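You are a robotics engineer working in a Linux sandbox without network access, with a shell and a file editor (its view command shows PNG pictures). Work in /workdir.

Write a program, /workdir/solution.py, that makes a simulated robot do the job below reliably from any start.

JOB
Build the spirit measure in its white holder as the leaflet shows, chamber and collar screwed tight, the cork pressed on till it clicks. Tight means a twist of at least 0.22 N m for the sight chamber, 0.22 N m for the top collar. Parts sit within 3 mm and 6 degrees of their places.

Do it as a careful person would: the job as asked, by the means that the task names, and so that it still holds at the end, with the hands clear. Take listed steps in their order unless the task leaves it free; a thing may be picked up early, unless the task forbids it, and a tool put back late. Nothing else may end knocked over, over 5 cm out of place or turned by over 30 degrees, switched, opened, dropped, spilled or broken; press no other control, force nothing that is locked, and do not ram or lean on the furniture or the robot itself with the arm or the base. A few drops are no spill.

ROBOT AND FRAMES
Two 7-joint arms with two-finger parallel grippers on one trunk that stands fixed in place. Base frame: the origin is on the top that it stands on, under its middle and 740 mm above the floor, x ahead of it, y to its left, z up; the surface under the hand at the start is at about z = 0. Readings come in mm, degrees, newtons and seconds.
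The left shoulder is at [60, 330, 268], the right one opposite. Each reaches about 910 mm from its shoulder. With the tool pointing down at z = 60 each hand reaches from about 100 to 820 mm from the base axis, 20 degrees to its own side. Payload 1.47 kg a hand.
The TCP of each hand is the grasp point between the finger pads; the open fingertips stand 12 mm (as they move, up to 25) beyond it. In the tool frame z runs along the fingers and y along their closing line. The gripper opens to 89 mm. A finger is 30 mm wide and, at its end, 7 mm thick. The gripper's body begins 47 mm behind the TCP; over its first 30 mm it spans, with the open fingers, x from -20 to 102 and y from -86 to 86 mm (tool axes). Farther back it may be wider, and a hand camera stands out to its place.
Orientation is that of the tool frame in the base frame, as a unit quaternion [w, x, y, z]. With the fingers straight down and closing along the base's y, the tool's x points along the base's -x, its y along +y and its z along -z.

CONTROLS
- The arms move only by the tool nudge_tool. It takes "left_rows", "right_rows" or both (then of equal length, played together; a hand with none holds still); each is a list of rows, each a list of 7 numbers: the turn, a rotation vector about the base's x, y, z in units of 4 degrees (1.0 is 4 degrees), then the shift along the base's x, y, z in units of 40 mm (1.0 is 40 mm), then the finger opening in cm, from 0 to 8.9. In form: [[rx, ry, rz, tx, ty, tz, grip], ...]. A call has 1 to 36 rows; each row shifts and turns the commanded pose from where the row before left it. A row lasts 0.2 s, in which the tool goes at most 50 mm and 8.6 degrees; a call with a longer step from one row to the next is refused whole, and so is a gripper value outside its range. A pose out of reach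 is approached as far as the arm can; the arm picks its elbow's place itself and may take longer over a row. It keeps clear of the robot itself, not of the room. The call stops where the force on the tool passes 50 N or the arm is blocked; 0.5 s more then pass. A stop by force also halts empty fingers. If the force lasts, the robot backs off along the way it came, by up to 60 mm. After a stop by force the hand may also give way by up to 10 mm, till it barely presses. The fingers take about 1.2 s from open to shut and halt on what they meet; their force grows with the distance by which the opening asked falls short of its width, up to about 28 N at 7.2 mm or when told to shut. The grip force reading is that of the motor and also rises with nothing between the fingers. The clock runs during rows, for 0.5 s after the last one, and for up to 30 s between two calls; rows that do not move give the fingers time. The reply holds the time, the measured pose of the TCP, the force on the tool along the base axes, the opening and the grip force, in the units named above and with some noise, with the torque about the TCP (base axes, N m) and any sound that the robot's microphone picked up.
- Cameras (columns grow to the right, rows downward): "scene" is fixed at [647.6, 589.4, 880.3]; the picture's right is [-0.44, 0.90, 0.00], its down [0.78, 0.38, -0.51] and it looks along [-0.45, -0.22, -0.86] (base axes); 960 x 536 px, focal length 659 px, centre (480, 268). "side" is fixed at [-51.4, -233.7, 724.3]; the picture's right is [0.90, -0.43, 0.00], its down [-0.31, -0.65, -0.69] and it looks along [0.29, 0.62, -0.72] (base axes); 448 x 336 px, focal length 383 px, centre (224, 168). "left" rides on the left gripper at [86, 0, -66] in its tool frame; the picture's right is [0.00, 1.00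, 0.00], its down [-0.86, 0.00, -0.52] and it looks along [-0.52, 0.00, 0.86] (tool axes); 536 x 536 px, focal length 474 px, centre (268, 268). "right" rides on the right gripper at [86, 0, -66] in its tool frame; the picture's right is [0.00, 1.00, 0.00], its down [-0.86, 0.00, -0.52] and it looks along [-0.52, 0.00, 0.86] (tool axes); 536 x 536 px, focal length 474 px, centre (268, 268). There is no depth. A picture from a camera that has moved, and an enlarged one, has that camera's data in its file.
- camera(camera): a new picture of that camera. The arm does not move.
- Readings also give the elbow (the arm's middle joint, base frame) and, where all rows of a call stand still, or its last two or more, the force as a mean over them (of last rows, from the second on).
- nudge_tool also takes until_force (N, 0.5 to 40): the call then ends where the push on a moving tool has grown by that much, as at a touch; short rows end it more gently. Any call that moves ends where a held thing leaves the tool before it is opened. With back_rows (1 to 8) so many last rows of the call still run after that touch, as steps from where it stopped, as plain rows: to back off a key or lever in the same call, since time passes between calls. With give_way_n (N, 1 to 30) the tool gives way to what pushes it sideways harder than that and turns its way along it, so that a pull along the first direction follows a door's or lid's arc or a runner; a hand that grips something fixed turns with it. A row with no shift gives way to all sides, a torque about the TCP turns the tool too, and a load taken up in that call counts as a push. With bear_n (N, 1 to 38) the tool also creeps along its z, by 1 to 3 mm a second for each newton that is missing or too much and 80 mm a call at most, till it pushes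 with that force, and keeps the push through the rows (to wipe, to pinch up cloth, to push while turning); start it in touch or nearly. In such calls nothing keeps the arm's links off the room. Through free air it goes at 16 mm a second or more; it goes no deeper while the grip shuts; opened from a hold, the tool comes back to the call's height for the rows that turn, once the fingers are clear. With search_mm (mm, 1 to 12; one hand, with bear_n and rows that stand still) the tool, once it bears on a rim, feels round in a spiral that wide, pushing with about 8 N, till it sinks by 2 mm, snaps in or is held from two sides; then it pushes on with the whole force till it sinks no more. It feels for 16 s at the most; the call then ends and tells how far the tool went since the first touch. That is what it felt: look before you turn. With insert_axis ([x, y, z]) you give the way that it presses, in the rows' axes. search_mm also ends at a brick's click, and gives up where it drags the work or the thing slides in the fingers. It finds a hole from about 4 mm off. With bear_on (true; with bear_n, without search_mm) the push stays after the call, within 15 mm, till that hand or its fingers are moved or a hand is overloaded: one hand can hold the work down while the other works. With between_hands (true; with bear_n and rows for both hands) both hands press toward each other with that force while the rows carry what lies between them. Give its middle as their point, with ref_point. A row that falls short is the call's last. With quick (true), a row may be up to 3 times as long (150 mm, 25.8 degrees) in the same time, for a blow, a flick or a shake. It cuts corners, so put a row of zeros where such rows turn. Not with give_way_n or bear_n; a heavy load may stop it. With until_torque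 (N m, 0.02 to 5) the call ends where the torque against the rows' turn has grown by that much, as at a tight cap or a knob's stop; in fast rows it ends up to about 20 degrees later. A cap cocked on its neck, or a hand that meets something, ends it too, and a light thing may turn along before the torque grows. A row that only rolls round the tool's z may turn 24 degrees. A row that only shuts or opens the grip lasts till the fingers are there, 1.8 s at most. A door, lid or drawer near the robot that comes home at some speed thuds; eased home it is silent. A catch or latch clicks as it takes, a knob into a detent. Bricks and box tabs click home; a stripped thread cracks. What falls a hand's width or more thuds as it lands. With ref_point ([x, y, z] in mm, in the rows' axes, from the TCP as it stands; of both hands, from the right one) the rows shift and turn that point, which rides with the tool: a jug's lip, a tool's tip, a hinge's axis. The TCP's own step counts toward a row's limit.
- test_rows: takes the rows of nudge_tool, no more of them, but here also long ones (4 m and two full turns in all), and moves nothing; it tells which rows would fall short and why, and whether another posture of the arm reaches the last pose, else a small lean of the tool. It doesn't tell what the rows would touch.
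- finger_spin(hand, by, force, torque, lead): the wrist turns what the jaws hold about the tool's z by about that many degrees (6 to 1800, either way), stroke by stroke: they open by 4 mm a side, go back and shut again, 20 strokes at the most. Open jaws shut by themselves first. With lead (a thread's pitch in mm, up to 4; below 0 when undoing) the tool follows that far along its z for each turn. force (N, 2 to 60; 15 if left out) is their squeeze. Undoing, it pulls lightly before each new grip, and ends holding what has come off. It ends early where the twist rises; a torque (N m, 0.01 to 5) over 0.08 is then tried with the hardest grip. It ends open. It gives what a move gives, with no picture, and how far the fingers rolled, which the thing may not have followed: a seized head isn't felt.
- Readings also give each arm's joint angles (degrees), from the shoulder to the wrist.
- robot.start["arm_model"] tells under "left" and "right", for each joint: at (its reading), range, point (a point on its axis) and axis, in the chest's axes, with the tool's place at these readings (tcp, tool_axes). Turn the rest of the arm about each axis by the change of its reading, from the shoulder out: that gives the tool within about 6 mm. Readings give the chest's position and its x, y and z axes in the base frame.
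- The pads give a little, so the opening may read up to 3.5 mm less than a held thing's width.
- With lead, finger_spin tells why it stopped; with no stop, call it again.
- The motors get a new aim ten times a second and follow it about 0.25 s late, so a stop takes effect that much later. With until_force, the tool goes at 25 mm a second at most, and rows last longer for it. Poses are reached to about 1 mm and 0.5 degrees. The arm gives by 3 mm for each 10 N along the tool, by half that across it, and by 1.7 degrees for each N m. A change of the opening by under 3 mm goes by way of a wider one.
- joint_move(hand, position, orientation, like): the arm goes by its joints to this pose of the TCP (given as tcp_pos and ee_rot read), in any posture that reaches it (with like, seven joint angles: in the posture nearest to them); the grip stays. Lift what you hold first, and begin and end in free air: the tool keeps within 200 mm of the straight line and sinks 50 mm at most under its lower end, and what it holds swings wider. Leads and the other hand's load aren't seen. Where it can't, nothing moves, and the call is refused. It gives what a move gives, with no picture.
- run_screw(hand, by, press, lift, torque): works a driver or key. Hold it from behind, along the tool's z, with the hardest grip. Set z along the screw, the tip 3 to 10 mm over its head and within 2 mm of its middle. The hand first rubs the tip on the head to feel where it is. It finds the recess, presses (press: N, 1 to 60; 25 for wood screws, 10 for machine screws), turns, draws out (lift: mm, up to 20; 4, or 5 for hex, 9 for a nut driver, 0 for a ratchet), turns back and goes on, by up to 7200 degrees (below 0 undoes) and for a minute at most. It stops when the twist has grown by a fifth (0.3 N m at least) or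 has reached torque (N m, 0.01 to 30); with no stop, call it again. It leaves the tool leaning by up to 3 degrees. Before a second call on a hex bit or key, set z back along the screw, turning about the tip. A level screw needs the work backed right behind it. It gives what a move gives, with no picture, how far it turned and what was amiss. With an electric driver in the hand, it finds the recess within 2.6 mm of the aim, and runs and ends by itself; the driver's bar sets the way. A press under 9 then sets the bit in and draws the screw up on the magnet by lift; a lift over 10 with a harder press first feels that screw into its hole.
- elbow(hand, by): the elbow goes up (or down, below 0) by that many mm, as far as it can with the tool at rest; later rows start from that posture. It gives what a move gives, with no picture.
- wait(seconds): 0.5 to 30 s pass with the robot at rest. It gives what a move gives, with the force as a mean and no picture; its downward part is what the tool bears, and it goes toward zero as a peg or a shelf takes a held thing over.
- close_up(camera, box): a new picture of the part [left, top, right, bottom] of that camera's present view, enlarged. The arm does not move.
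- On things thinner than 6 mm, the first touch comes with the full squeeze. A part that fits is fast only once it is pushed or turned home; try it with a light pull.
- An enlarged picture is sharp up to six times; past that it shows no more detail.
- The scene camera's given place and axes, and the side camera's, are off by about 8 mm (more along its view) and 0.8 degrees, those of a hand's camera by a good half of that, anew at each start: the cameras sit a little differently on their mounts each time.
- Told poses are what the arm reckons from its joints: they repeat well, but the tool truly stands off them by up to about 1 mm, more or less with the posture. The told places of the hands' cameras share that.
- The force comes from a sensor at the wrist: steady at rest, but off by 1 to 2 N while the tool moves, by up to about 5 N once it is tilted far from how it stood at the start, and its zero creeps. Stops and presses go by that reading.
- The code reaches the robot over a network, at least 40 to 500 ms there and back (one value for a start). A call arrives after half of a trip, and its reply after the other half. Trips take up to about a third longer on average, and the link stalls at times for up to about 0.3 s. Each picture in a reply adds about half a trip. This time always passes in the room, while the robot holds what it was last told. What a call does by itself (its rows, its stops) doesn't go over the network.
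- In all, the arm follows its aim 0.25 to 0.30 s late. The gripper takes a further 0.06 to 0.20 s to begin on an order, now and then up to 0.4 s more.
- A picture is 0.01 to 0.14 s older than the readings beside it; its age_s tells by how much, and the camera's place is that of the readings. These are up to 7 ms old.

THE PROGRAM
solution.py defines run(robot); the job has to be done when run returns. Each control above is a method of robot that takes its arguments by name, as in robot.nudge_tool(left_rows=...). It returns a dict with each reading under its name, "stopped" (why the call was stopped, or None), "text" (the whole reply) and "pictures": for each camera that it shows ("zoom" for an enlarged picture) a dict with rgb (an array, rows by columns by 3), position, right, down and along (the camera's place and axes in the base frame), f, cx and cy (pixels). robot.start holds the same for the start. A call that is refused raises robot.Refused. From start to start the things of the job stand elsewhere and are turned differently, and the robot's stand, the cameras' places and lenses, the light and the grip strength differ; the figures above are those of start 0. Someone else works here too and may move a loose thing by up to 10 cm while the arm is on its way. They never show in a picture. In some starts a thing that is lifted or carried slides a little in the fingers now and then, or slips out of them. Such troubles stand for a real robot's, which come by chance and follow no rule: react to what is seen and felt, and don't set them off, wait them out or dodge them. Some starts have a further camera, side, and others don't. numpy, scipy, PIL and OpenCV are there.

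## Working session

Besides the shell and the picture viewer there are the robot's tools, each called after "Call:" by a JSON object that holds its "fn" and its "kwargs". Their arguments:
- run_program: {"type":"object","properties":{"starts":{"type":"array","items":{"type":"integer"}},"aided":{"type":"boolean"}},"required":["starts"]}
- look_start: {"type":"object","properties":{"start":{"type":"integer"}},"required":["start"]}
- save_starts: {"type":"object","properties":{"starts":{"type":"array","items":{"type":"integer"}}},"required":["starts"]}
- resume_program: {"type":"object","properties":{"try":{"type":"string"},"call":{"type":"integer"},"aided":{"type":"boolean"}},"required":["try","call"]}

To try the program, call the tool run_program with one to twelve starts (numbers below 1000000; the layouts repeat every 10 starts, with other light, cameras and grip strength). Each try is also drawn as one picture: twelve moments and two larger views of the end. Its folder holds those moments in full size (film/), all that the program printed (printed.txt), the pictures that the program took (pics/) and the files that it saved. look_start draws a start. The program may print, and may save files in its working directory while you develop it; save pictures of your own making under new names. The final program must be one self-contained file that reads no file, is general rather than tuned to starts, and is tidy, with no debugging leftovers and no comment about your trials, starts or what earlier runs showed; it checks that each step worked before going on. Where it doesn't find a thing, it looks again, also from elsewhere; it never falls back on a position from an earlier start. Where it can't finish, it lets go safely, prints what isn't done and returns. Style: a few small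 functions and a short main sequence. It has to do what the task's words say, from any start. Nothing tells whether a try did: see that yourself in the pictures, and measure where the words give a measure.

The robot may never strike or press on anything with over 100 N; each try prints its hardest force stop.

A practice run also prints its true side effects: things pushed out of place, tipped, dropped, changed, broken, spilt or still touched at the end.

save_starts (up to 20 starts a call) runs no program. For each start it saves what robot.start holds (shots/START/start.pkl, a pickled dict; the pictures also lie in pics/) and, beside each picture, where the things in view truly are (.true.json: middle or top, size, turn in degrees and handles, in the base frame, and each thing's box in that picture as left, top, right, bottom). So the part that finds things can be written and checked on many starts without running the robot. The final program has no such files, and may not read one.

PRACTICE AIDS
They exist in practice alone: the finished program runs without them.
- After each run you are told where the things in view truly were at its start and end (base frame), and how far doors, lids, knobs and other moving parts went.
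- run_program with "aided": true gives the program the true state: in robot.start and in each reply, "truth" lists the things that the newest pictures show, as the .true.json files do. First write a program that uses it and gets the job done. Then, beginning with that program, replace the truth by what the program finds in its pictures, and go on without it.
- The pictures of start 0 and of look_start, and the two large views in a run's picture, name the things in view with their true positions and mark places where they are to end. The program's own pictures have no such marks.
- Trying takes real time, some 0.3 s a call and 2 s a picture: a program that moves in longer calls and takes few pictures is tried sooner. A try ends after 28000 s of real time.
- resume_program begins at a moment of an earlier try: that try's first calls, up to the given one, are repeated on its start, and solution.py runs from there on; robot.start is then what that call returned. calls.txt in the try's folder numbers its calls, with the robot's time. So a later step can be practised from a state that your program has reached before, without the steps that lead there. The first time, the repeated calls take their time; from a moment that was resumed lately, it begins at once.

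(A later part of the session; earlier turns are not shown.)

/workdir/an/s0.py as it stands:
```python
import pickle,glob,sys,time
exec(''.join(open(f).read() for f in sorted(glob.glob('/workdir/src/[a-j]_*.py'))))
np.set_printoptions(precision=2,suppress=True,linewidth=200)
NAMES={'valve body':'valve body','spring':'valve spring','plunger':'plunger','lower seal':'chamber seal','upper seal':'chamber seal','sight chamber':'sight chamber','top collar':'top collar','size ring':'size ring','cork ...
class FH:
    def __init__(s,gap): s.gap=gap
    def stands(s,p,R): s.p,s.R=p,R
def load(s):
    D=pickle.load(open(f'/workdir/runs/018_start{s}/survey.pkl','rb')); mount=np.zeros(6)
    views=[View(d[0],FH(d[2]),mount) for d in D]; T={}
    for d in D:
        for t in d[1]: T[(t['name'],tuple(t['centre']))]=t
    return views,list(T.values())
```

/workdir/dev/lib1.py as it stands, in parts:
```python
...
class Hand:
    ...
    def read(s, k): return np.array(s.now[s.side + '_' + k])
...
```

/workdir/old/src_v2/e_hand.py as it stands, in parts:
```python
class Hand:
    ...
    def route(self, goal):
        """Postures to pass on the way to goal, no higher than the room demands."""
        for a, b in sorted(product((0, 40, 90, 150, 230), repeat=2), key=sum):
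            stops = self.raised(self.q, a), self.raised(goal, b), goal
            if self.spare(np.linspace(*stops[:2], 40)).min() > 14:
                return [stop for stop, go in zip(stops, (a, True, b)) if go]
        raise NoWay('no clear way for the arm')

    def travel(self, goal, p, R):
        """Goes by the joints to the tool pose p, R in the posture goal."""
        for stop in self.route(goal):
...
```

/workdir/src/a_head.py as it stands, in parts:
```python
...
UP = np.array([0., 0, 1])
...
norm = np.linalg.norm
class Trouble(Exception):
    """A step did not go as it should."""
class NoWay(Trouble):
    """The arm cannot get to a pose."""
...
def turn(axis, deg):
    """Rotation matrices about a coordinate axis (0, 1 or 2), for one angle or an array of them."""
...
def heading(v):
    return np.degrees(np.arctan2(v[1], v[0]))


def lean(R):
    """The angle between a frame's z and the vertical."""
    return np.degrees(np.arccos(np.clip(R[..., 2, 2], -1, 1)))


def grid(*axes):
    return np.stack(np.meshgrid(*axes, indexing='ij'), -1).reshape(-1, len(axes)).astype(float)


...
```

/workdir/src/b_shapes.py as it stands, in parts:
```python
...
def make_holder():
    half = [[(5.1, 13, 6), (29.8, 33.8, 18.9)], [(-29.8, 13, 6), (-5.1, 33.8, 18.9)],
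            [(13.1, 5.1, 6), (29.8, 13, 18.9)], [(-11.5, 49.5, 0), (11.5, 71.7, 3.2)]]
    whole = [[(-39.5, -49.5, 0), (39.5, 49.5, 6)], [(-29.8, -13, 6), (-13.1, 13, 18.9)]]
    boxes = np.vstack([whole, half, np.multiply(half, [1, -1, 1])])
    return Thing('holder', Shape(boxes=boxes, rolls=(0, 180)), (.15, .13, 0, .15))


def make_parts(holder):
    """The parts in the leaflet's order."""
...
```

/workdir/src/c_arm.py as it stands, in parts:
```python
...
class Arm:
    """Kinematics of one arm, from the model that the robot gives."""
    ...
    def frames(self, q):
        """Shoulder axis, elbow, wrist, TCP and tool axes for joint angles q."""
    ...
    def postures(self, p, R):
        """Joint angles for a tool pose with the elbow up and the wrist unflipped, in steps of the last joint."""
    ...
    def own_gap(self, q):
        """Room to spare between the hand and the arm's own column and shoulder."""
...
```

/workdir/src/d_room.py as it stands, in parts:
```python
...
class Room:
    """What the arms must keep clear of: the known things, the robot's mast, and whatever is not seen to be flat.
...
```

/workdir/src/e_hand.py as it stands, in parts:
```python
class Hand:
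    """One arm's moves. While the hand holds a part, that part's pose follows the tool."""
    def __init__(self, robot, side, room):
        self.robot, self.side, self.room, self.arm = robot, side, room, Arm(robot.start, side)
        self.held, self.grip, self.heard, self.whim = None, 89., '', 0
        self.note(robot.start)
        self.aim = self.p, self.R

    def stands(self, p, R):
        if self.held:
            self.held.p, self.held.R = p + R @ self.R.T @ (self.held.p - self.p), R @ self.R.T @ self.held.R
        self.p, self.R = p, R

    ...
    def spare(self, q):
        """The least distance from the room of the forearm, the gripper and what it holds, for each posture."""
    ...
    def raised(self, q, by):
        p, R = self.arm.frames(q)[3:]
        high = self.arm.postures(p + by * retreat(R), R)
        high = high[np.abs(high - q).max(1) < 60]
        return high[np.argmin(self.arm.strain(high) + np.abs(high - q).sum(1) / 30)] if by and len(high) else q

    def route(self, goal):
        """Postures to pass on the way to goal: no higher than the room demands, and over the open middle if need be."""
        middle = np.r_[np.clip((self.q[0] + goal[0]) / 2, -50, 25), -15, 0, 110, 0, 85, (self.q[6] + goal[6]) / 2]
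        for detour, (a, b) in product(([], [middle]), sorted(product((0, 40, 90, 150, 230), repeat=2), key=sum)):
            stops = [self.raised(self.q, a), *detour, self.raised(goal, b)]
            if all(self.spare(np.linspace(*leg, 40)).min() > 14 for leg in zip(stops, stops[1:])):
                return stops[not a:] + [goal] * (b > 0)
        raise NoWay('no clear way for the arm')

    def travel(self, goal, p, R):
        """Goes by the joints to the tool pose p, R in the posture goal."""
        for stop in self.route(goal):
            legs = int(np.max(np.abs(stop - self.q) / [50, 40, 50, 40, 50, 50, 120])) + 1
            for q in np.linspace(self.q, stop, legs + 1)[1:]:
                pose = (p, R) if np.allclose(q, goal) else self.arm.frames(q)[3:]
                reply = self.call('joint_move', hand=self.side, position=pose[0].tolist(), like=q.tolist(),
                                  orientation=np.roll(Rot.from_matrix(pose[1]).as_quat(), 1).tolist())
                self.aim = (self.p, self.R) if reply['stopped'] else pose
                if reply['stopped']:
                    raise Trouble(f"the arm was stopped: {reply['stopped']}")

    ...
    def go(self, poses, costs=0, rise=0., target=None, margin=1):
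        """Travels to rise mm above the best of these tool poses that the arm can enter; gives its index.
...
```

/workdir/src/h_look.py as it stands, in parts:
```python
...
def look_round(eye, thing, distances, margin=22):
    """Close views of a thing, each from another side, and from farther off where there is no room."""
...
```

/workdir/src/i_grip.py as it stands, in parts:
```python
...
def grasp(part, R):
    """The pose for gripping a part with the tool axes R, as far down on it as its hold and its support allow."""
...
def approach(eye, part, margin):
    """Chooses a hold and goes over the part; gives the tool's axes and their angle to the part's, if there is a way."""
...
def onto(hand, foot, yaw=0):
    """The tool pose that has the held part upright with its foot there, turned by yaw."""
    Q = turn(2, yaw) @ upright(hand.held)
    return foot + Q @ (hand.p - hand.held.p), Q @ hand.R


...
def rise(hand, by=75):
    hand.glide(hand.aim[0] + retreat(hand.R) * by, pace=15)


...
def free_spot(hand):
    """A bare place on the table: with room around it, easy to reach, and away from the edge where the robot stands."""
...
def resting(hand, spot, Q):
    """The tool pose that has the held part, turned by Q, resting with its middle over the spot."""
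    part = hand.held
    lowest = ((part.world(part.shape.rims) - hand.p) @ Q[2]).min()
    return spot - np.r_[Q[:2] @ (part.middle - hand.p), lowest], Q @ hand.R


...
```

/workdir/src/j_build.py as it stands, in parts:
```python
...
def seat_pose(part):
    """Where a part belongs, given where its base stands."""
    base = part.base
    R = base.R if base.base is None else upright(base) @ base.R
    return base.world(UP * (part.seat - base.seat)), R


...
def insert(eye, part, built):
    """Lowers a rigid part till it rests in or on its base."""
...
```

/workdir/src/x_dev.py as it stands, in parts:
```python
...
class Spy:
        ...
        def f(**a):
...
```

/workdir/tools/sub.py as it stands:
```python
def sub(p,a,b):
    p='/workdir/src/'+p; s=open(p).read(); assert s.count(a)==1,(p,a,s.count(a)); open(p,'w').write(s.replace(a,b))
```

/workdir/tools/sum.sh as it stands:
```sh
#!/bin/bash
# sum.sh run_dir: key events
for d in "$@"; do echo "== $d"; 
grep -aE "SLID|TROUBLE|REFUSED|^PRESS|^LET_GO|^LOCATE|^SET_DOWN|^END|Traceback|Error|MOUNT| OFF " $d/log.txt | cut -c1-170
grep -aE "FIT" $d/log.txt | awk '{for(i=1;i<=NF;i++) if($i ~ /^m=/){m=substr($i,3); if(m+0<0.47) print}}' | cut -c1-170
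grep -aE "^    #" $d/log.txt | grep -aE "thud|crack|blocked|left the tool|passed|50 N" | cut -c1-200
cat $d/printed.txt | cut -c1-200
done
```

View /workdir/runs/060_start224/chart_148.png

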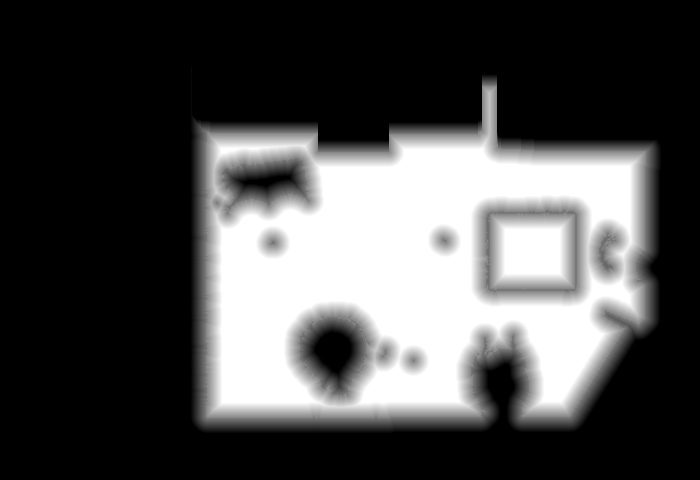

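View /workdir/runs/060_start224/film.png

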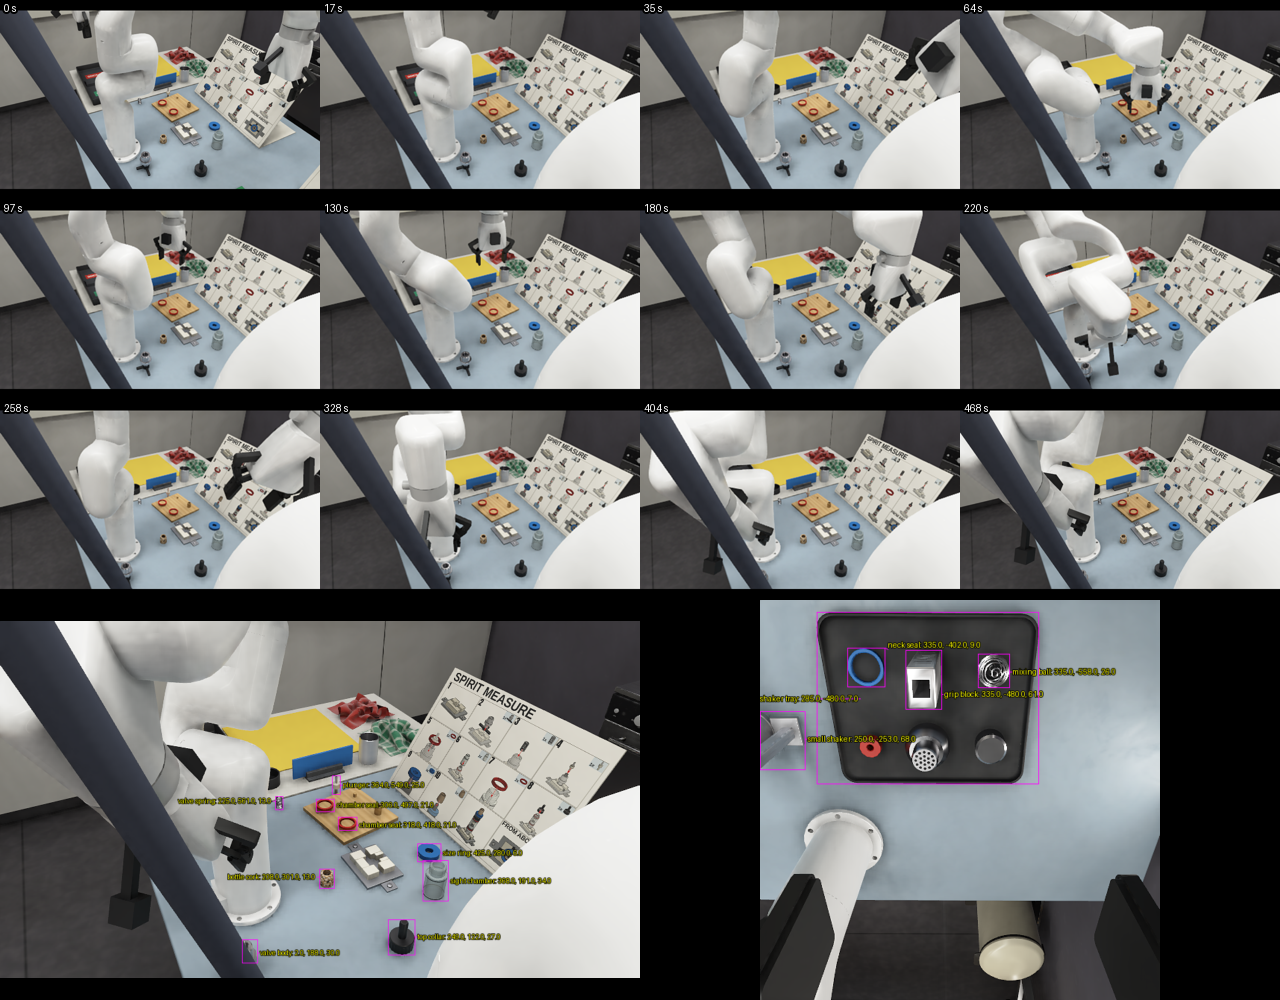

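```bash
cd /workdir; sed -n 126,140p runs/060_start224/log.txt | cut -c1-200; cat > an/trap.py <<'F'
import sys,pickle; sys.path.insert(0,'/workdir')
exec(''.join(open('/workdir/src/'+f).read() for f in sorted(__import__('os').listdir('/workdir/src')) if f[0] in 'abcdefghij'))
np.set_printoptions(precision=0,suppress=True,linewidth=200)
st=pickle.load(open('/workdir/runs/060_start224/state_164.pkl','rb'))
holder=make_holder(); parts=make_parts(holder); room=Room([holder,*parts])
for t,(p,R) in zip(room.things,st['things']): t.p,t.R=p,R
room.inland=np.float64(st['inland']); room.bare=st['bare']
h=Hand.__new__(Hand); h.room=room; h.arm=Arm(st['start'],'left'); h.held=None; h.gap=89; h.whim=0
p,R=st['aim']; Q=h.arm.postures(p,R); q=Q[np.abs(Q-[112,-36,8,161,-4,84,-16]).sum(1).argmin()]; h.q=q; h.p,h.R=p,R
print(q,h.spare(q[None]),h.arm.own_gap(q[None]), h.arm.frames(q)[1:3])
for a in (0,40,90,150,230):
    r=h.raised(q,a); print(a,r,h.spare(r[None]),h.arm.own_gap(r[None]))
    middle=np.r_[25,-15,0,110,0,85,0]
    print('   ',h.spare(np.linspace(r,middle,20)))
F
OMP_NUM_THREADS=1 python3 an/trap.py
```

```text
  SEARCH cork [(0.43, 208, 300, 0), (0.34, 28, 184, 95), (0.34, 12, 210, 0), (0.31, 34, 232, 0)]
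  SEARCH plunger [(0.5, 364, 550, 0), (0.43, 24, 218, 0), (0.42, 22, 196, 0), (0.38, 44, 220, 90)]
  SEARCH valve body [(0.62, 30, 208, 0), (0.5, 24, 184, 0), (0.48, 10, 210, 0), (0.43, 50, 208, 0)]
    #139 311s joint  p=[280.9 141.4 238. ] lean=0 yaw=120 gap=88.8 g=0.1 F=[-0.5 -0.1 -0.1] q=[ 39 -37   1 148   0  69 -20]   
    #140 312s joint  p=[134.6 164.  219.2] lean=0 yaw=120 gap=88.8 g=0.0 F=[-0.4 -0.5  0.1] q=[ 64 -65   2 164   2  82   4]   
    #142 315s joint  p=[ 34.3 172.6 198.3] lean=10 yaw=60 gap=88.8 g=0.0 F=[-0.4 -0.5 -0.2] q=[102 -61   5 164  -2  85 -16]   
    #143 317s joint  p=[-29.  223.3 184.3] lean=20 yaw=-0 gap=88.8 g=0.0 F=[0.  0.1 0. ] q=[142 -58   6 166  -7  88 -35]   
  FIT inspect[0.07,0.07,0.05,0.06,0.07,0.08,0.05,0.07] valve body v28 m=0.08 p=[ 96.6 220.6  -1.1] d=[-4.  -2.2 -1.2] lean=2.8 yaw=-94 ERR=[74.6  6.4 -1.1] tilt=0
  FIT inspect[0.09,0.05,0.07,0.08,0.07,0.07,0.05,0.06,0.05,0.06,0.05,0.06,0.09,0.05,0.07,0.07] valve body v30 m=0.09 p=[ 98.  221.7  -2.9] d=[ 1.4  1.1 -1.8] lean=0.2 yaw=-92 ERR=[74.7  7.3 -2.9] tilt
    #145 328s joint  p=[ -4.1 148.8 219.5] lean=0 yaw=60 gap=88.8 g=0.0 F=[-0.4 -0.3  0. ] q=[107 -62   2 163   2  80 -13]   
    #147 331s joint  p=[-81.9 272.8 184.6] lean=20 yaw=-30 gap=88.8 g=0.1 F=[-0.2 -0.4  0.1] q=[150 -58  22 164   4  85 -50]   
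  FIT inspect[0.62,0.52,0.59,0.52,0.12,0.12,0.14,0.12,0.12,0.13,0.12,0.1,0.16,0.16,0.16,0.1,0.15,0.14,0.12,0.15,0.62,0.52,0.59,0.52] valve body v32 m=0.62 p=[ 29.7 207.7  -0.1] d=[-0.3 -0.3 -0.1] lean
  SEARCH top collar [(0.48, 250, 122, 0), (0.21, 196, 928, 112), (0.2, 232, 670, 0), (0.19, 196, 772, 112)]
  SEARCH sight chamber [(0.41, 368, 190, 0), (0.19, 328, 282, 0), (0.19, 328, 322, 0), (0.19, -8, 324, 0)]
  SEARCH spring [(0.4, 224, 560, 0), (0.35, 40, 230, 90), (0.34, 34, 180, 90), (0.32, 52, 210, 90)]
[110. -29.  11. 158.  -3.  80. -15.] [44.] [83.] (array([ 85., 426., 548.]), array([-60., 147., 393.]))
0 [110. -29.  11. 158.  -3.  80. -15.] [44.] [83.]
    [ 44.  18. -10. -37. -64. -64. -35. -12.   3.  20.  47.  78. 108. 135. 163. 181. 199. 213. 221. 221.]
40 [112. -31.  10. 152.  -3.  87. -15.] [44.] [93.]
    [ 44.  18. -10. -38. -67. -65. -36. -13.   2.  20.  47.  77. 107. 135. 163. 181. 199. 213. 221. 221.]
90 [113. -31.   9. 144.  -3.  95. -15.] [33.] [105.]
    [ 33.  19. -10. -39. -69. -67. -36. -16.   1.  19.  47.  77. 107. 135. 163. 181. 200. 213. 221. 221.]
150 [109. -29.  12. 134.  -3. 104. -17.] [22.] [120.]
    [ 22.  13.  -7. -37. -67. -65. -37. -21.  -2.  19.  47.  78. 107. 135. 162. 181. 199. 213. 221. 221.]
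230 [108. -24.  13. 117.  -3. 116. -17.] [9.] [159.]
    [  9.  -4. -10. -36. -66. -62. -48. -28.  -7.  19.  49.  80. 108. 136. 163. 181. 200. 212. 221. 221.]
```

```bash
cd /workdir; cat tools/sub.py; cat an/stuck.py | head -50; sed -n '/^class Eye/,$p' src/f_eye.py
```

```text
def sub(p,a,b):
    p='/workdir/src/'+p; s=open(p).read(); assert s.count(a)==1,(p,a,s.count(a)); open(p,'w').write(s.replace(a,b))
exec(open('/workdir/an/d0.py').read())
def best(eye,part):
    hand=eye.hand
    for k,h in enumerate(holds_for(part)):
        part.hold=h; hand.gap=h.opening; ways=grips(part); poses=[grasp(part,R) for R,_ in ways]
        if not poses: continue
        way_in=[(p+k*85*retreat(R),R) for p,R in poses for k in (0,.12,.3,.6,1)]
        room=hand.clearance(way_in,part).reshape(-1,5).min(1)
        out=[]
        for i in np.argsort(-room)[:12]:
            p,R=poses[i]; lo,hi=hand.arm.postures(p,R),hand.arm.postures(p+85*retreat(R),R)
            out.append((round(room[i],1),int(ways[i][1]),int(180-lean(R)),len(lo),len(hi),round(hand.spare(hi).max(),0) if len(hi) else None))
        print(' hold',k,h.width,h.ends,h.edge,[tuple(float(x) if x is not None else None for x in o) for o in out[:7]])
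for run,call,name in (('049_start156',846,'top collar'),('049_start159',None,'plunger')):
    if call is None: call=int(re.findall(r'^ADD plunger call (\d+)',open(f'runs/{run}/log.txt',errors='ignore').read(),re.M)[2])
    eye,holder,parts,built=scene(run,call); part=next(p for p in parts if p.name==name)
    print(run,call,part.p,part.R[:,2].round(2),part.floor); best(eye,part)
class Eye:
    """Takes the hand camera's pictures."""

    def __init__(self, hand):
        self.hand, self.mount, self.seen, self.offsets = hand, np.zeros(6), {}, np.zeros((0, 7))
        self.lens, self.misses = hand.robot.start['pictures'][hand.side], 0

    def view(self, picture):
        """Takes in a picture, and the tool's pose from its place, which is off the TCP by constant amounts."""
        axes = np.transpose([picture['right'], picture['down'], picture['along']])
        R = Rot.from_matrix(axes @ CAMERA_AXES.T).as_matrix()
        self.offsets = np.vstack([self.offsets, np.c_[np.eye(3), R, picture['position'] - self.hand.p]])
        constants = np.linalg.lstsq(self.offsets[:, :6], self.offsets[:, 6], rcond=None)[0]
        self.hand.stands(picture['position'] - self.offsets[-3:, :6] @ constants, R)
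        return View(picture, self.hand, self.mount)

    def wide(self):
        return self.view(self.hand.robot.camera(camera=self.hand.side)['pictures'][self.hand.side])

    def close(self, P, size):
        """A picture enlarged on what lies within size mm around P."""
        v = (P - self.hand.p - self.hand.R @ CAMERA_AT) @ self.hand.R @ CAMERA_AXES - self.mount[:3]
        half = np.clip(self.lens['f'] * size / 2 / v[2], 45, self.lens['cx'])
        middle = np.clip(self.lens['cx'] + self.lens['f'] * v[:2] / v[2], half, 2 * self.lens['cx'] - half)
        box = np.r_[middle - half, middle + half].astype(int).tolist()
        return self.view(self.hand.robot.close_up(camera=self.hand.side, box=box)['pictures']['zoom'])

    def blocked(self, thing, poses):
        """A cost for each tool pose that grows as the camera's line to a thing comes near something else."""
        rays = np.reshape([p + R @ CAMERA_AT for p, R in poses], (-1, 3)) - thing.middle
        lines = thing.middle + np.linspace(.25, 1, 16)[:, None, None] * rays
        return 6 * short(np.maximum(self.hand.room.gap(lines, thing).min(0), 0), 15)

    def facing(self, P, R, distance):
        """The tool pose with axes R that has P straight ahead of the camera."""
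        return P - R @ (CAMERA_AT + distance * CAMERA_AXES[:, 2]), R
```

```bash
cd /workdir; cat an/d0.py; cat > an/trap.py <<'F'
import sys,pickle,os,time; sys.path.insert(0,'/workdir')
SRC=os.environ.get('SRC','/workdir/src')
exec(''.join(open(SRC+'/'+f).read() for f in sorted(os.listdir(SRC)) if f[0] in 'abcdefghij'))
np.set_printoptions(precision=0,suppress=True,linewidth=200)
st=pickle.load(open('/workdir/runs/060_start224/state_148.pkl','rb'))
class Fake(Hand):
    def __init__(s,room):
        s.room=room; s.arm=Arm(st['start'],'left'); s.held=None; s.gap=s.grip=89; s.whim=0; s.side='left'; s.set(np.array([0.,-15,0,110,0,85,0])); s.trail=[]
    def set(s,q): s.q=q; s.stands(*s.arm.frames(q)[3:]); s.aim=s.p,s.R
    def verdict(s,p,R): return ''
    def jaws(s,o): s.gap=s.grip=o
    def call(s,control,**a): s.set(np.array(a['like'])); return {'stopped':None}
    def glide(s,p,R=None,pace=0,**k):
        R=s.aim[1] if R is None else R; Q=s.arm.postures(p,R)
        if not len(Q): raise Trouble('glide')
        s.set(Q[np.abs(Q-s.q).sum(1).argmin()]); return True
class FEye(Eye):
    def __init__(s,h): s.hand=h
    def close(s,*a): pass
rng=np.random.default_rng(int(sys.argv[1])); res={}
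for n in range(int(sys.argv[2])):
    holder=make_holder(); parts=make_parts(holder); room=Room([holder,*parts])
    for t,(p,R) in zip(room.things,st['things']): t.p,t.R=p,R
    room.inland=np.float64(st['inland']); room.bare=st['bare']
    k=rng.choice([0,0,2,4,6,7,8]); part=parts[k]
    if k: parts[0].p,parts[0].R=seat_pose(parts[0])
    while True:
        p=np.array([rng.uniform(-40,130),rng.uniform(60,640),0])
        if norm(p[:2]-[60,330])>105 and norm(p[:2])>120: break
    part.p,part.R=p,turn(2,rng.uniform(0,360))
    # the old chart's hill where the body stood is gone
    h=Fake(room); eye=FEye(h); stage='look'; t0=time.time()
    try:
        look_round(eye,part,(300,300)); stage='out of look'; q=h.q; h.route(np.array([0.,-15,0,110,0,85,0]))
        if rng.random()<.5: h.set(np.array([0.,-15,0,110,0,85,0]))
        stage='approach'; way=approach(eye,part,1) or approach(eye,part,-9)
        if not way: raise Trouble('no way')
        stage='glide'; h.glide(*grasp(part,way[0])); h.jaws(part.hold.width); h.held=part; h.glide(h.aim[0]+14*UP); rise(h,70)
        stage='carry'; yaws=range(0,360,15) if k else [heading(part.base.R[:,0])-heading(part.R[:,0])]
        if abs(way[1])<=30 and part.hold.edge>0: h.go([onto(h,np.r_[holder.p[:2],140 if k else 30],y) for y in yaws],0,22,part)
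        else: stage='carry2'; h.go([resting(h,free_spot(h),turn(2,y)) for y in range(0,360,15)],0,50,part)
        stage='ok'
    except Trouble as e: print(part.name,p,stage,e,h.q,h.spare(h.q[None]),round(time.time()-t0),flush=True)
    res[stage]=res.get(stage,0)+1
print(res)
F
(OMP_NUM_THREADS=1 timeout 550 python3 an/trap.py 1 40 > /tmp/t1.txt 2>&1 & OMP_NUM_THREADS=1 timeout 550 python3 an/trap.py 2 40 > /tmp/t2.txt 2>&1; wait); cat /tmp/t1.txt /tmp/t2.txt
```

```text
exec(open('/workdir/an/s0.py').read())
import os,re,json,resource
def mkview(d,mount=None):
    v=View.__new__(View); v.rgb,v.f,v.centre,v.axes,v.at=d['rgb'],d['f'],d['centre'],d['axes'],d['at']; v.mount=d['mount'].copy() if mount is None else mount
    v.fingers=[Thing('f',Shape(boxes=b),R=R,p=p) for b,R,p in d['fing']]
    v.shades=cv2.GaussianBlur(np.log(v.rgb.astype(np.float32)+25),(0,0),1.1); v.slopes=[cv2.Sobel(v.shades,-1,*o,scale=1/8) for o in((1,0),(0,1))]
    return v
def num(f): return int(re.findall(r'_(\d+)\.pkl',f)[0])
def surveys(run):
    return sorted(glob.glob(f'/workdir/runs/{run}/survey_*.pkl'),key=num)
def state_after(run,n):
    fs=[f for f in sorted(glob.glob(f'/workdir/runs/{run}/state_*.pkl'),key=num) if num(f)>=n]
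    return pickle.load(open(fs[0],'rb')) if fs else None
def things_of(st):
    holder=make_holder(); parts=make_parts(holder)
    for t,(p,R) in zip([holder,*parts],st['things']): t.p,t.R=p,R
    return holder,parts,[p for p in parts if p.name in st['built']]
def tool_axes(j): return Rot.from_matrix(np.transpose([j['right'],j['down'],j['along']])@CAMERA_AXES.T).as_matrix()
def pic(run,name,mount,gap=89):
    j=json.load(open(f'/workdir/runs/{run}/pics/{name}.json')); j['rgb']=cv2.imread(f'/workdir/runs/{run}/pics/{name}.png')[...,::-1].copy()
    h=FH(gap); R=tool_axes(j); h.stands(j['position']-R@CAMERA_AT,R)
    return View(j,h,mount)
def draw(view,things,others=(),tag=''):
    im=(255*(view.rgb/255.)**.75).astype(np.uint8).copy()
    P,N=view.outline(things,others,1.2)
    for q in view.project(P): cv2.circle(im,tuple(np.round(q*16).astype(int)),12,(0,255,0),-1,cv2.LINE_AA,4)
    im=im[::-1,::-1,::-1].copy(); cv2.putText(im,tag,(3,28),0,.5,(0,255,255),1); return im
BASE=np.array([60.,330,268])
class FakeRobot:
    def __init__(s): s.start=pickle.load(open('/workdir/shots/0/start.pkl','rb'))
def scene(run,call):
    st=pickle.load(open(f'/workdir/runs/{run}/state_{call}.pkl','rb')); holder,parts,built=things_of(st); room=Room([holder,*parts])
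    room.inland=np.float64(st['inland']); room.bare=st['bare']; hand=Hand(FakeRobot(),'left',room); eye=Eye(hand); eye.mount[:]=st['mount']
    return eye,holder,parts,built
valve body [ -5. 212.   0.] out of look no clear way for the arm [139. -66.  -0. 164.  -0.  83. -41.] [85.] 2
valve body [ 42. 629.   0.] approach no way [-104.  -31.   -2.  147.   -1.   64.   75.] [56.] 2
cork [ -7. 638.   0.] approach no way [  0. -15.   0. 110.   0.  85.   0.] [150.] 1
sight chamber [-28. 210.   0.] out of look no clear way for the arm [141. -61.   1. 161.   1.  79. -39.] [68.] 3
{'ok': 36, 'out of look': 2, 'approach': 2}
cork [ 46. 620.   0.] approach no way [-104.  -33.   -2.  151.   -1.   62.   75.] [55.] 1
plunger [-15. 182.   0.] out of look no clear way for the arm [139. -67.   1. 165.   1.  82. -71.] [71.] 5
size ring [115. 618.   0.] approach no way [  0. -15.   0. 110.   0.  85.   0.] [150.] 1
sight chamber [-31. 626.   0.] approach no way [  0. -15.   0. 110.   0.  85.   0.] [150.] 1
sight chamber [-20. 621.   0.] approach no way [  0. -15.   0. 110.   0.  85.   0.] [150.] 1
size ring [101. 618.   0.] approach no way [-95. -35.  -1. 153.  -0.  61.  85.] [46.] 1
cork [ 62. 634.   0.] approach no way [-100.  -39.   -2.  155.   -1.   64.  109.] [70.] 1
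{'ok': 33, 'approach': 6, 'out of look': 1}
```

```bash
cd /workdir; python3 - <<'F'
exec(open('tools/sub.py').read())
sub('e_hand.py','''        """Postures to pass on the way to goal: no higher than the room demands, and over the open middle if need be."""
        middle = np.r_[np.clip((self.q[0] + goal[0]) / 2, -50, 25), -15, 0, 110, 0, 85, (self.q[6] + goal[6]) / 2]
        for detour, (a, b) in product(([], [middle]), sorted(product((0, 40, 90, 150, 230), repeat=2), key=sum)):
''','''        """Postures to pass on the way to goal, no higher than the room demands.

        If need be the way leads over the open middle of the table, or round the arm's own column with the arm folded.
        """
        middle = np.r_[np.clip((self.q[0] + goal[0]) / 2, -50, 25), -15, 0, 110, 0, 85, (self.q[6] + goal[6]) / 2]
        folded = [np.r_[q[0], -64, 0, 161, 0, 78, q[6]] for q in (self.q, goal)]
        lifts = sorted(product((0, 40, 90, 150, 230), repeat=2), key=sum)
        for detour, (a, b) in product(([], [middle], folded), lifts):
''')
F
cat > /tmp/f.py <<'F'
exec(open('/workdir/an/trap.py').read().split('rng=')[0])
holder=make_holder(); parts=make_parts(holder); room=Room([holder,*parts])
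for t,(p,R) in zip(room.things,st['things']): t.p,t.R=p,R
room.inland=np.float64(st['inland']); room.bare=st['bare']; h=Fake(room)
print(h.arm.range.T)
for q2,q4,q6 in [(-64,161,78),(-64,164,82),(-66,160,80),(-70,160,78),(-70,160,70),(-70,155,75),(-75,155,65)]:
    Q=grid(np.arange(40,150,5),[q2],[0],[q4],[0],[q6],np.arange(-170,171,20)); s=h.spare(Q).reshape(-1,18)
    print(q2,q4,q6,h.arm.frames(Q[0])[3],180-lean(h.arm.frames(Q[0])[4]),s.min(0),h.arm.own_gap(Q).reshape(-1,18).min(0).min())
F
OMP_NUM_THREADS=1 python3 /tmp/f.py
```

```text
[[-175. -116. -175.   -3. -175.  -95. -175.]
 [ 175.  118.  175.  181.  175.  178.  175.]]
-64 161 78 [218. 197. 240.] 5.0 [43. 40. 24. 14. 10. 14. 17.  3. -3. -4.  2. 17. 14. 10. 14. 24. 40. 42.] 30.928303805394933
-64 164 82 [196. 216. 211.] 1.9999999999997442 [32. 50. 44. 34. 30. 34. 35. 21. 14. 14. 21. 35. 34. 30. 34. 44. 50. 32.] 7.381420020716831
-66 160 80 [215. 200. 251.] 6.000000000000085 [48. 45. 29. 19. 16. 19. 22.  8.  2.  1.  8. 22. 19. 16. 19. 29. 45. 48.] 28.935380909308932
-70 160 78 [221. 194. 270.] 12.000000000000057 [50. 44. 28. 19. 16. 19. 23.  9.  3.  2.  9. 23. 19. 16. 19. 29. 44. 50.] 34.98758837464443
-70 160 70 [244. 175. 289.] 20.00000000000003 [ 31.  20.  10.   1.  -2.   1.   6.  -7. -12. -13.  -7.   6.   1.  -2.   1.  10.  20.  30.] 59.783557069254556
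-70 155 75 [238. 180. 319.] 20.0 [38. 28. 18.  9.  6.  9. 14.  1. -5. -5.  1. 14.  9.  6.  9. 18. 28. 38.] 66.02790180534976
-75 155 65 [258. 164. 372.] 35.0 [14.  5. -3. -6. -6. -6. -3.  3. -1. -2.  3. -3. -6. -6. -6. -3.  5. 14.] 97.02189637103226
```

```bash
cd /workdir; cp old/src_v9/e_hand.py src/e_hand.py; python3 - <<'F'
exec(open('tools/sub.py').read())
sub('e_hand.py','''        """Postures to pass on the way to goal: no higher than the room demands, and over the open middle if need be."""
        middle = np.r_[np.clip((self.q[0] + goal[0]) / 2, -50, 25), -15, 0, 110, 0, 85, (self.q[6] + goal[6]) / 2]
        for detour, (a, b) in product(([], [middle]), sorted(product((0, 40, 90, 150, 230), repeat=2), key=sum)):
            stops = [self.raised(self.q, a), *detour, self.raised(goal, b)]
            if all(self.spare(np.linspace(*leg, 40)).min() > 14 for leg in zip(stops, stops[1:])):
                return stops[not a:] + [goal] * (b > 0)
''','''        """Postures to pass on the way to goal, no higher than the room demands.

        If need be the way leads over the open middle of the table, or first back along the trail out of a corner.
        """
        middle = np.r_[np.clip((self.q[0] + goal[0]) / 2, -50, 25), -15, 0, 110, 0, 85, (self.q[6] + goal[6]) / 2]
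        lifts = sorted(product((0, 40, 90, 150, 230), repeat=2), key=sum)
        for (detour, margin), (a, b) in product([([], 14), ([middle], 14), ([*self.trail, middle], 4)], lifts):
            stops = [self.raised(self.q, a), *detour, self.raised(goal, b)]
            legs = zip(stops, stops[1:], [margin] * max(len(detour) - 1, 0) + [14, 14])
            if all(self.spare(np.linspace(start, end, 40)).min() > wanted for start, end, wanted in legs):
                return stops[not a:] + [goal] * (b > 0)
''')
sub('e_hand.py','''        for stop in self.route(goal):
''','''        for stop in self.route(goal):
            self.trail = [self.q] + self.trail * bool(abs(self.q[0]) > 50)
''')
sub('e_hand.py','''self.held, self.grip, self.heard, self.whim = None, 89., '', 0''','''self.held, self.grip, self.heard, self.whim, self.trail = None, 89., '', 0, []''')
F
sed -i 's/rng.uniform(-40,130),rng.uniform(60,640)/rng.uniform(-40,110),rng.choice([rng.uniform(90,260),rng.uniform(90,260),rng.uniform(400,560)])/' an/trap.py
(OMP_NUM_THREADS=1 timeout 500 python3 an/trap.py 1 70 > /tmp/t1.txt 2>&1 & OMP_NUM_THREADS=1 SRC=/workdir/old/src_v9 timeout 500 python3 an/trap.py 1 70 > /tmp/t2.txt 2>&1; wait); cat /tmp/t1.txt; echo; cat /tmp/t2.txt
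```

```text
valve body [-37. 139.   0.] approach no way [  0. -15.   0. 110.   0.  85.   0.] [150.] 115

valve body [ -1. 218.   0.] carry the arm cannot get there [118. -34.   1. 160.  -0.  84.  -1.] [17.] 5
top collar [-36. 246.   0.] out of look no clear way for the arm [123. -66.  -1. 165.  -1.  81.  33.] [43.] 5
size ring [-30. 254.   0.] out of look no clear way for the arm [ 90. -39.  -3. 160.   8.  76.  25.] [20.] 4
sight chamber [  1. 188.   0.] out of look no clear way for the arm [117. -52.   6. 154.  -5.  95. 151.] [63.] 5
valve body [ -3. 179.   0.] out of look no clear way for the arm [137. -69.  -1. 165.  -0.  84. -73.] [63.] 5
top collar [-16. 212.   0.] out of look no clear way for the arm [141. -64.  -0. 165.  -0.  79. -39.] [70.] 3
cork [-37. 223.   0.] out of look no clear way for the arm [137. -57.   1. 163.   1.  73. -13.] [64.] 3
{'ok': 63, 'carry': 1, 'out of look': 6}
```

```bash
cd /workdir; python3 - <<'F'
exec(open('tools/sub.py').read())
s=open('src/e_hand.py').read()
a=s.index('    def route(self, goal):'); b=s.index('    def travel(')
s=s[:a]+'''    def first_clear(self, ways, margin=14):
        """The first of these lists of postures along which the arm keeps a margin from the room, if there is one."""
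        for way in ways:
            if all(self.spare(np.linspace(*leg, 40)).min() > margin for leg in zip(way, way[1:])):
                return way

    def route(self, goal):
        """Postures to pass on the way to goal, no higher than the room demands.

        If need be the way leads over the open middle of the table, and out of a corner as the arm came in.
        """
        outs, ins = ({by: self.raised(q, by) for by in (0, 40, 90, 150, 230)} for q in (self.q, goal))
        stops = self.first_clear([outs[a], ins[b]] for a, b in sorted(product(outs, ins), key=sum))
        if not stops:
            middle = np.r_[np.clip((self.q[0] + goal[0]) / 2, -50, 25), -15, 0, 110, 0, 85, (self.q[6] + goal[6]) / 2]
            way_in = self.first_clear([middle, q] for q in ins.values())
            way_out = way_in and (self.first_clear([q, middle] for q in outs.values())
                                  or self.first_clear(([q, *self.trail, middle] for q in outs.values()), 4))
            if not way_out:
                raise NoWay('no clear way for the arm')
            stops = way_out + way_in[1:]
        return [q for q in stops if q is not self.q and q is not goal] + [goal]

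'''+s[b:]
open('src/e_hand.py','w').write(s)
F
sed -i 's/    h=Fake(room); eye=FEye(h)/    coin=rng.random(); h=Fake(room); eye=FEye(h)/; s/if rng.random()<.5/if coin<.5/' an/trap.py
(time OMP_NUM_THREADS=1 timeout 400 python3 an/trap.py 1 60 > /tmp/t1.txt 2>&1 & OMP_NUM_THREADS=1 timeout 400 python3 an/trap.py 2 60 > /tmp/t2.txt 2>&1; wait); cat /tmp/t1.txt; echo; cat /tmp/t2.txt
```

```text
valve body [-37. 139.   0.] approach no way [  0. -15.   0. 110.   0.  85.   0.] [150.] 21
{'ok': 59, 'approach': 1}

{'ok': 60}
real	2m24.866s
user	2m22.623s
sys	0m0.584s
```

```bash
cd /workdir; tools/sum.sh runs/060_start229 runs/060_start220 runs/060_start221 | cut -c1-150; grep -n -B8 -A1 "TROUBLE in pick" runs/060_start229/log.txt | cut -c1-200
```

```text
== runs/060_start229
LOCATE holder call 2 t=5 real=3
  MOUNT [ -13.  -32. -137.   13.    8.   11.]
  TROUBLE in pick: something is in the way of the fingers at the lower seal
  TROUBLE in take: something is in the way of the fingers at the lower seal
  TROUBLE in add: something is in the way of the fingers at the lower seal
LET_GO  call 164 t=313 real=422
LOCATE holder call 165 t=314 real=423
  TROUBLE in pick: something is in the way of the fingers at the lower seal
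  TROUBLE in take: something is in the way of the fingers at the lower seal
  TROUBLE in add: something is in the way of the fingers at the lower seal
LET_GO  call 224 t=425 real=530
LOCATE holder call 225 t=427 real=531
LET_GO  call 421 t=864 real=952
END t=865 real=952 calls=422 mem=619
  FIT seen_on_measure[0.36,0.28,0.35,0.34,0.31,0.34,0.24,0.25,0.28,0.28,0.25,0.32,0.21,0.25,0.19,0.27,0.21,0.33,0.34] lower seal v42 m=0.34 p=[303.2 4
  FIT seen_on_measure[0.36,0.32,0.31,0.27,0.24,0.35,0.35,0.29,0.25,0.33,0.32,0.28,0.26,0.25,0.25,0.26,0.28,0.25,0.33] lower seal v51 m=0.33 p=[302.7 3
Setback: something is in the way of the fingers at the lower seal
Setback: something is in the way of the fingers at the lower seal
t=865 real=952 calls=422
== runs/060_start220
LOCATE holder call 2 t=4 real=2
  MOUNT [  90. -260.  105.  -43.  -11.  -23.]
  TROUBLE in pick: the spring is not in the fingers
  TROUBLE in take: the spring is not in the fingers
  TROUBLE in add: the spring is not in the fingers
LET_GO  call 124 t=275 real=393
LOCATE holder call 126 t=277 real=394
  SLID plunger [-1.5  0.   1.5] 1.4
LET_GO  call 378 t=850 real=949
END t=852 real=950 calls=379 mem=644
  FIT seen_on_measure[0.29,0.3,0.29,0.3,0.28,0.29,0.25,0.24,0.27,0.24,0.22,0.22,0.31,0.32,0.32,0.31,0.31,0.31] spring v30 m=0.32 p=[306.4 346.2  46.8]
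    #122 274s nudge  p=[196.3 595.2  56.7] lean=0 yaw=-150 gap=10.8 g=0.0 F=[-0.3  0.4  0. ]  stopped in row 4 (left hand): the held thing left the to
Setback: the spring is not in the fingers
t=852 real=950 calls=379
== runs/060_start221
LOCATE holder call 3 t=6 real=5
  MOUNT [ -72. -354.  770.   40.   14.  -14.]
  SLID upper seal [-1.6 -0.3  1.4] 0.7
  SLID upper seal [0.8 0.2 0.2] 5.1
  TROUBLE in put_on: the arm was stopped: stopped (left hand): the held thing left the tool; the commanded pose is now the measured one
  TROUBLE in add: the arm was stopped: stopped (left hand): the held thing left the tool; the commanded pose is now the measured one
LET_GO  call 301 t=692 real=771
LOCATE holder call 303 t=693 real=773
LET_GO  call 368 t=804 real=877
END t=806 real=878 calls=369 mem=586
  FIT seen_on_measure[0.23,0.21,0.22] cork v82 m=0.22 p=[299.3 449.3 143.4] d=[-5.4 -0.6  4. ] lean=3.5 yaw=15 ERR=[-63.9 172.2 143.3] tilt=0
    #301 692s joint  p=[305.6 450.3 219.5] lean=1 yaw=-165 gap=19.9 g=0.1 F=[ 0.3  0.1 -0.2] q=[-26 -40  -1 152   0  68 -11] stopped (left hand): the 
Setback: the arm was stopped: stopped (left hand): the held thing left the tool; the commanded pose is now the measured one
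t=806 real=878 calls=369
162-TAKE lower seal call 157 t=303 real=411
163-    #158 305s nudge  p=[303.9 399.6 179.7] lean=0 yaw=60 gap=9.9 g=0.0 F=[ 0.3 -0.6 -0.5]    
164-    #159 307s joint  p=[297.1 519.5 126.7] lean=20 yaw=90 gap=9.9 g=0.1 F=[ 0.9 -1.   0. ] q=[ -46  -12   -1  146   15   61 -147]   
165-PICK lower seal call 160 t=307 real=415
166-    #161 311s nudge 5 p=[297.2 504.5  49.8] lean=20 yaw=90 gap=9.9 g=0.1 F=[ 0.6 -0.4 -0.3]    
167-  FIT pick lower seal v41 m=0.69 p=[280.4 507.8  17.3] d=[0.1 0.3 1.8] lean=0.0 yaw=-0 ERR=[-0.6  0.8 -0.7] tilt=0
168-    #163 312s nudge  p=[297.5 504.9  49.6] lean=20 yaw=90 gap=9.9 g=0.2 F=[ 0.  -1.   4.3]    
169-    #164 313s nudge 4 p=[297.7 504.9  49.7] lean=20 yaw=90 gap=9.9 g=0.1 F=[ 0.7 -0.9  1. ]  stopped in row 1 (left hand): the force on the tool changed by as much as was asked; the c  
170:  TROUBLE in pick: something is in the way of the fingers at the lower seal
171-  TROUBLE in take: something is in the way of the fingers at the lower seal
--
225-    #217 414s nudge  p=[390.5 204.3 195.4] lean=0 yaw=-180 gap=9.2 g=0.1 F=[ 0.2 -0.7 -0.1]    
226-    #218 416s joint  p=[368.3 395.5 159.2] lean=10 yaw=-135 gap=9.2 g=0.0 F=[ 0.  -0.8 -0.4] q=[-10 -19  -6 147   5  60  27]   
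227-    #219 418s joint  p=[263.8 517.8 129.2] lean=20 yaw=-90 gap=9.2 g=0.0 F=[ 0.9 -0.8 -0.2] q=[-40 -17 -12 150  10  62  33]   
228-PICK lower seal call 220 t=418 real=525
229-    #221 423s nudge 5 p=[262.8 504.   53.1] lean=20 yaw=-90 gap=9.2 g=0.0 F=[ 0.7 -0.7  0.2]    
230-  FIT pick lower seal v50 m=0.71 p=[280.6 506.5  17.8] d=[ 0.9 -0.9 -0.2] lean=0.0 yaw=-0 ERR=[-0.4 -0.5 -0.2] tilt=0
231-    #223 424s nudge  p=[263.7 503.7  49.6] lean=20 yaw=-90 gap=9.2 g=0.0 F=[-0.3 -0.1  3.2]    
232-    #224 425s nudge 4 p=[263.9 503.5  49.7] lean=20 yaw=-90 gap=9.2 g=0.1 F=[ 0.2 -1.   1.7]  stopped in row 1 (left hand): the force on the tool changed by as much as was asked; the c  
233:  TROUBLE in pick: something is in the way of the fingers at the lower seal
234-  TROUBLE in take: something is in the way of the fingers at the lower seal
```

```bash
cd /workdir/runs/060_start229; python3 -c "
import cv2,numpy as np
ims=[cv2.resize(cv2.imread(f'v{n:03d}.jpg'),(500,500)) for n in (41,50,59)]
cv2.imwrite('/tmp/a.png',np.hstack(ims))"; grep -n -A12 "^PICK lower seal" log.txt | tail -14 | cut -c1-200; grep -n -A10 "^PICK upper seal" log.txt | cut -c1-200
```

```text
--
282:PICK lower seal call 270 t=512 real=607
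283-    #271 515s nudge 5 p=[280.3 507.2  51.9] lean=0 yaw=165 gap=54.5 g=0.1 F=[ 0.3 -0.7  0.3]    
284-  FIT pick lower seal v57 m=0.76 p=[280.1 507.6  17.6] d=[-0.4  0.6 -0.4] lean=0.0 yaw=-0 ERR=[-0.9  0.6 -0.4] tilt=0
285-    #273 516s nudge  p=[280.2 507.5  48.4] lean=0 yaw=165 gap=54.5 g=0.0 F=[ 0.3 -0.4  0. ]    
286-    #274 518s nudge 4 p=[279.7 507.6  36.1] lean=0 yaw=165 gap=54.5 g=0.0 F=[ 0.3 -0.7  0.3]    
287-    #275 519s nudge  p=[279.8 507.5  36.1] lean=0 yaw=165 gap=37.6 g=0.8 F=[ 0.4 -0.8  0. ]    
288-    #276 520s nudge  p=[280. 508.  50.] lean=0 yaw=165 gap=37.6 g=0.7 F=[-0.1 -0.7  0.1]    
289-    #277 522s nudge  p=[280.1 507.6 119.6] lean=0 yaw=165 gap=37.6 g=0.9 F=[ 0.1 -0.7  0. ]    
290-  FIT check_grip lower seal v58 m=0.69 p=[281.4 507.4 101.9] d=[ 0. -0.  0.] lean=0.6 yaw=165 ERR=[-0.6  0.4 -0.1] tilt=0
291-PUT_ON lower seal call 278 t=522 real=615
292-    #279 525s joint  p=[303.4 399.7 156.4] lean=1 yaw=-150 gap=37.6 g=0.9 F=[-0.3 -0.9  0.1] q=[-17 -40   0 163   1  58  13]   
293-  FIT check_grip lower seal v59 m=0.64 p=[304.4 400.4 138.4] d=[-0. -0. -0.] lean=0.2 yaw=-150 ERR=[-0.6  0.4  0.4] tilt=1
294-    #282 530s nudge 4 p=[303.3 400.2  91.8] lean=1 yaw=-150 gap=38.3 g=2.4 F=[ 0.4 -0.6  0.1]    
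345:PICK upper seal call 325 t=663 real=737
346-    #326 667s nudge 5 p=[261.8 584.2  52.4] lean=0 yaw=120 gap=54.1 g=0.0 F=[ 0.2 -0.4  0. ]    
347-  FIT pick upper seal v74 m=0.72 p=[261.5 586.1  17.7] d=[-0.3  1.4 -0.3] lean=0.0 yaw=0 ERR=[-0.5  1.1 -0.3] tilt=0
348-    #328 668s nudge  p=[261.4 586.   48.1] lean=0 yaw=120 gap=54.1 g=0.1 F=[ 0.  -0.8  0.2]    
349-    #329 669s nudge 4 p=[261.7 586.3  36.6] lean=0 yaw=120 gap=54.1 g=0.0 F=[-0.1 -0.5  0.1]    
350-    #330 671s nudge  p=[261.6 586.3  36.6] lean=0 yaw=120 gap=38.3 g=0.5 F=[ 0.3 -0.6  0.1]    
351-    #331 672s nudge  p=[261.6 585.7  50.1] lean=0 yaw=120 gap=38.0 g=0.3 F=[ 0.1 -0.6 -0.1]    
352-    #332 674s nudge  p=[261.6 586.3 120.7] lean=0 yaw=120 gap=38.3 g=0.8 F=[ 0.3 -0.3 -0.3]    
353-  FIT check_grip upper seal v75 m=0.68 p=[261.7 585.6 102. ] d=[ 0. -0.  0.] lean=0.2 yaw=120 ERR=[-0.4  0.6 -0. ] tilt=0
354-PUT_ON upper seal call 333 t=674 real=747
355-    #334 677s joint  p=[304.4 401.  168.4] lean=1 yaw=165 gap=38.3 g=0.6 F=[0.  0.1 0. ] q=[-15 -41  -1 162  -1  60 -31]   
```

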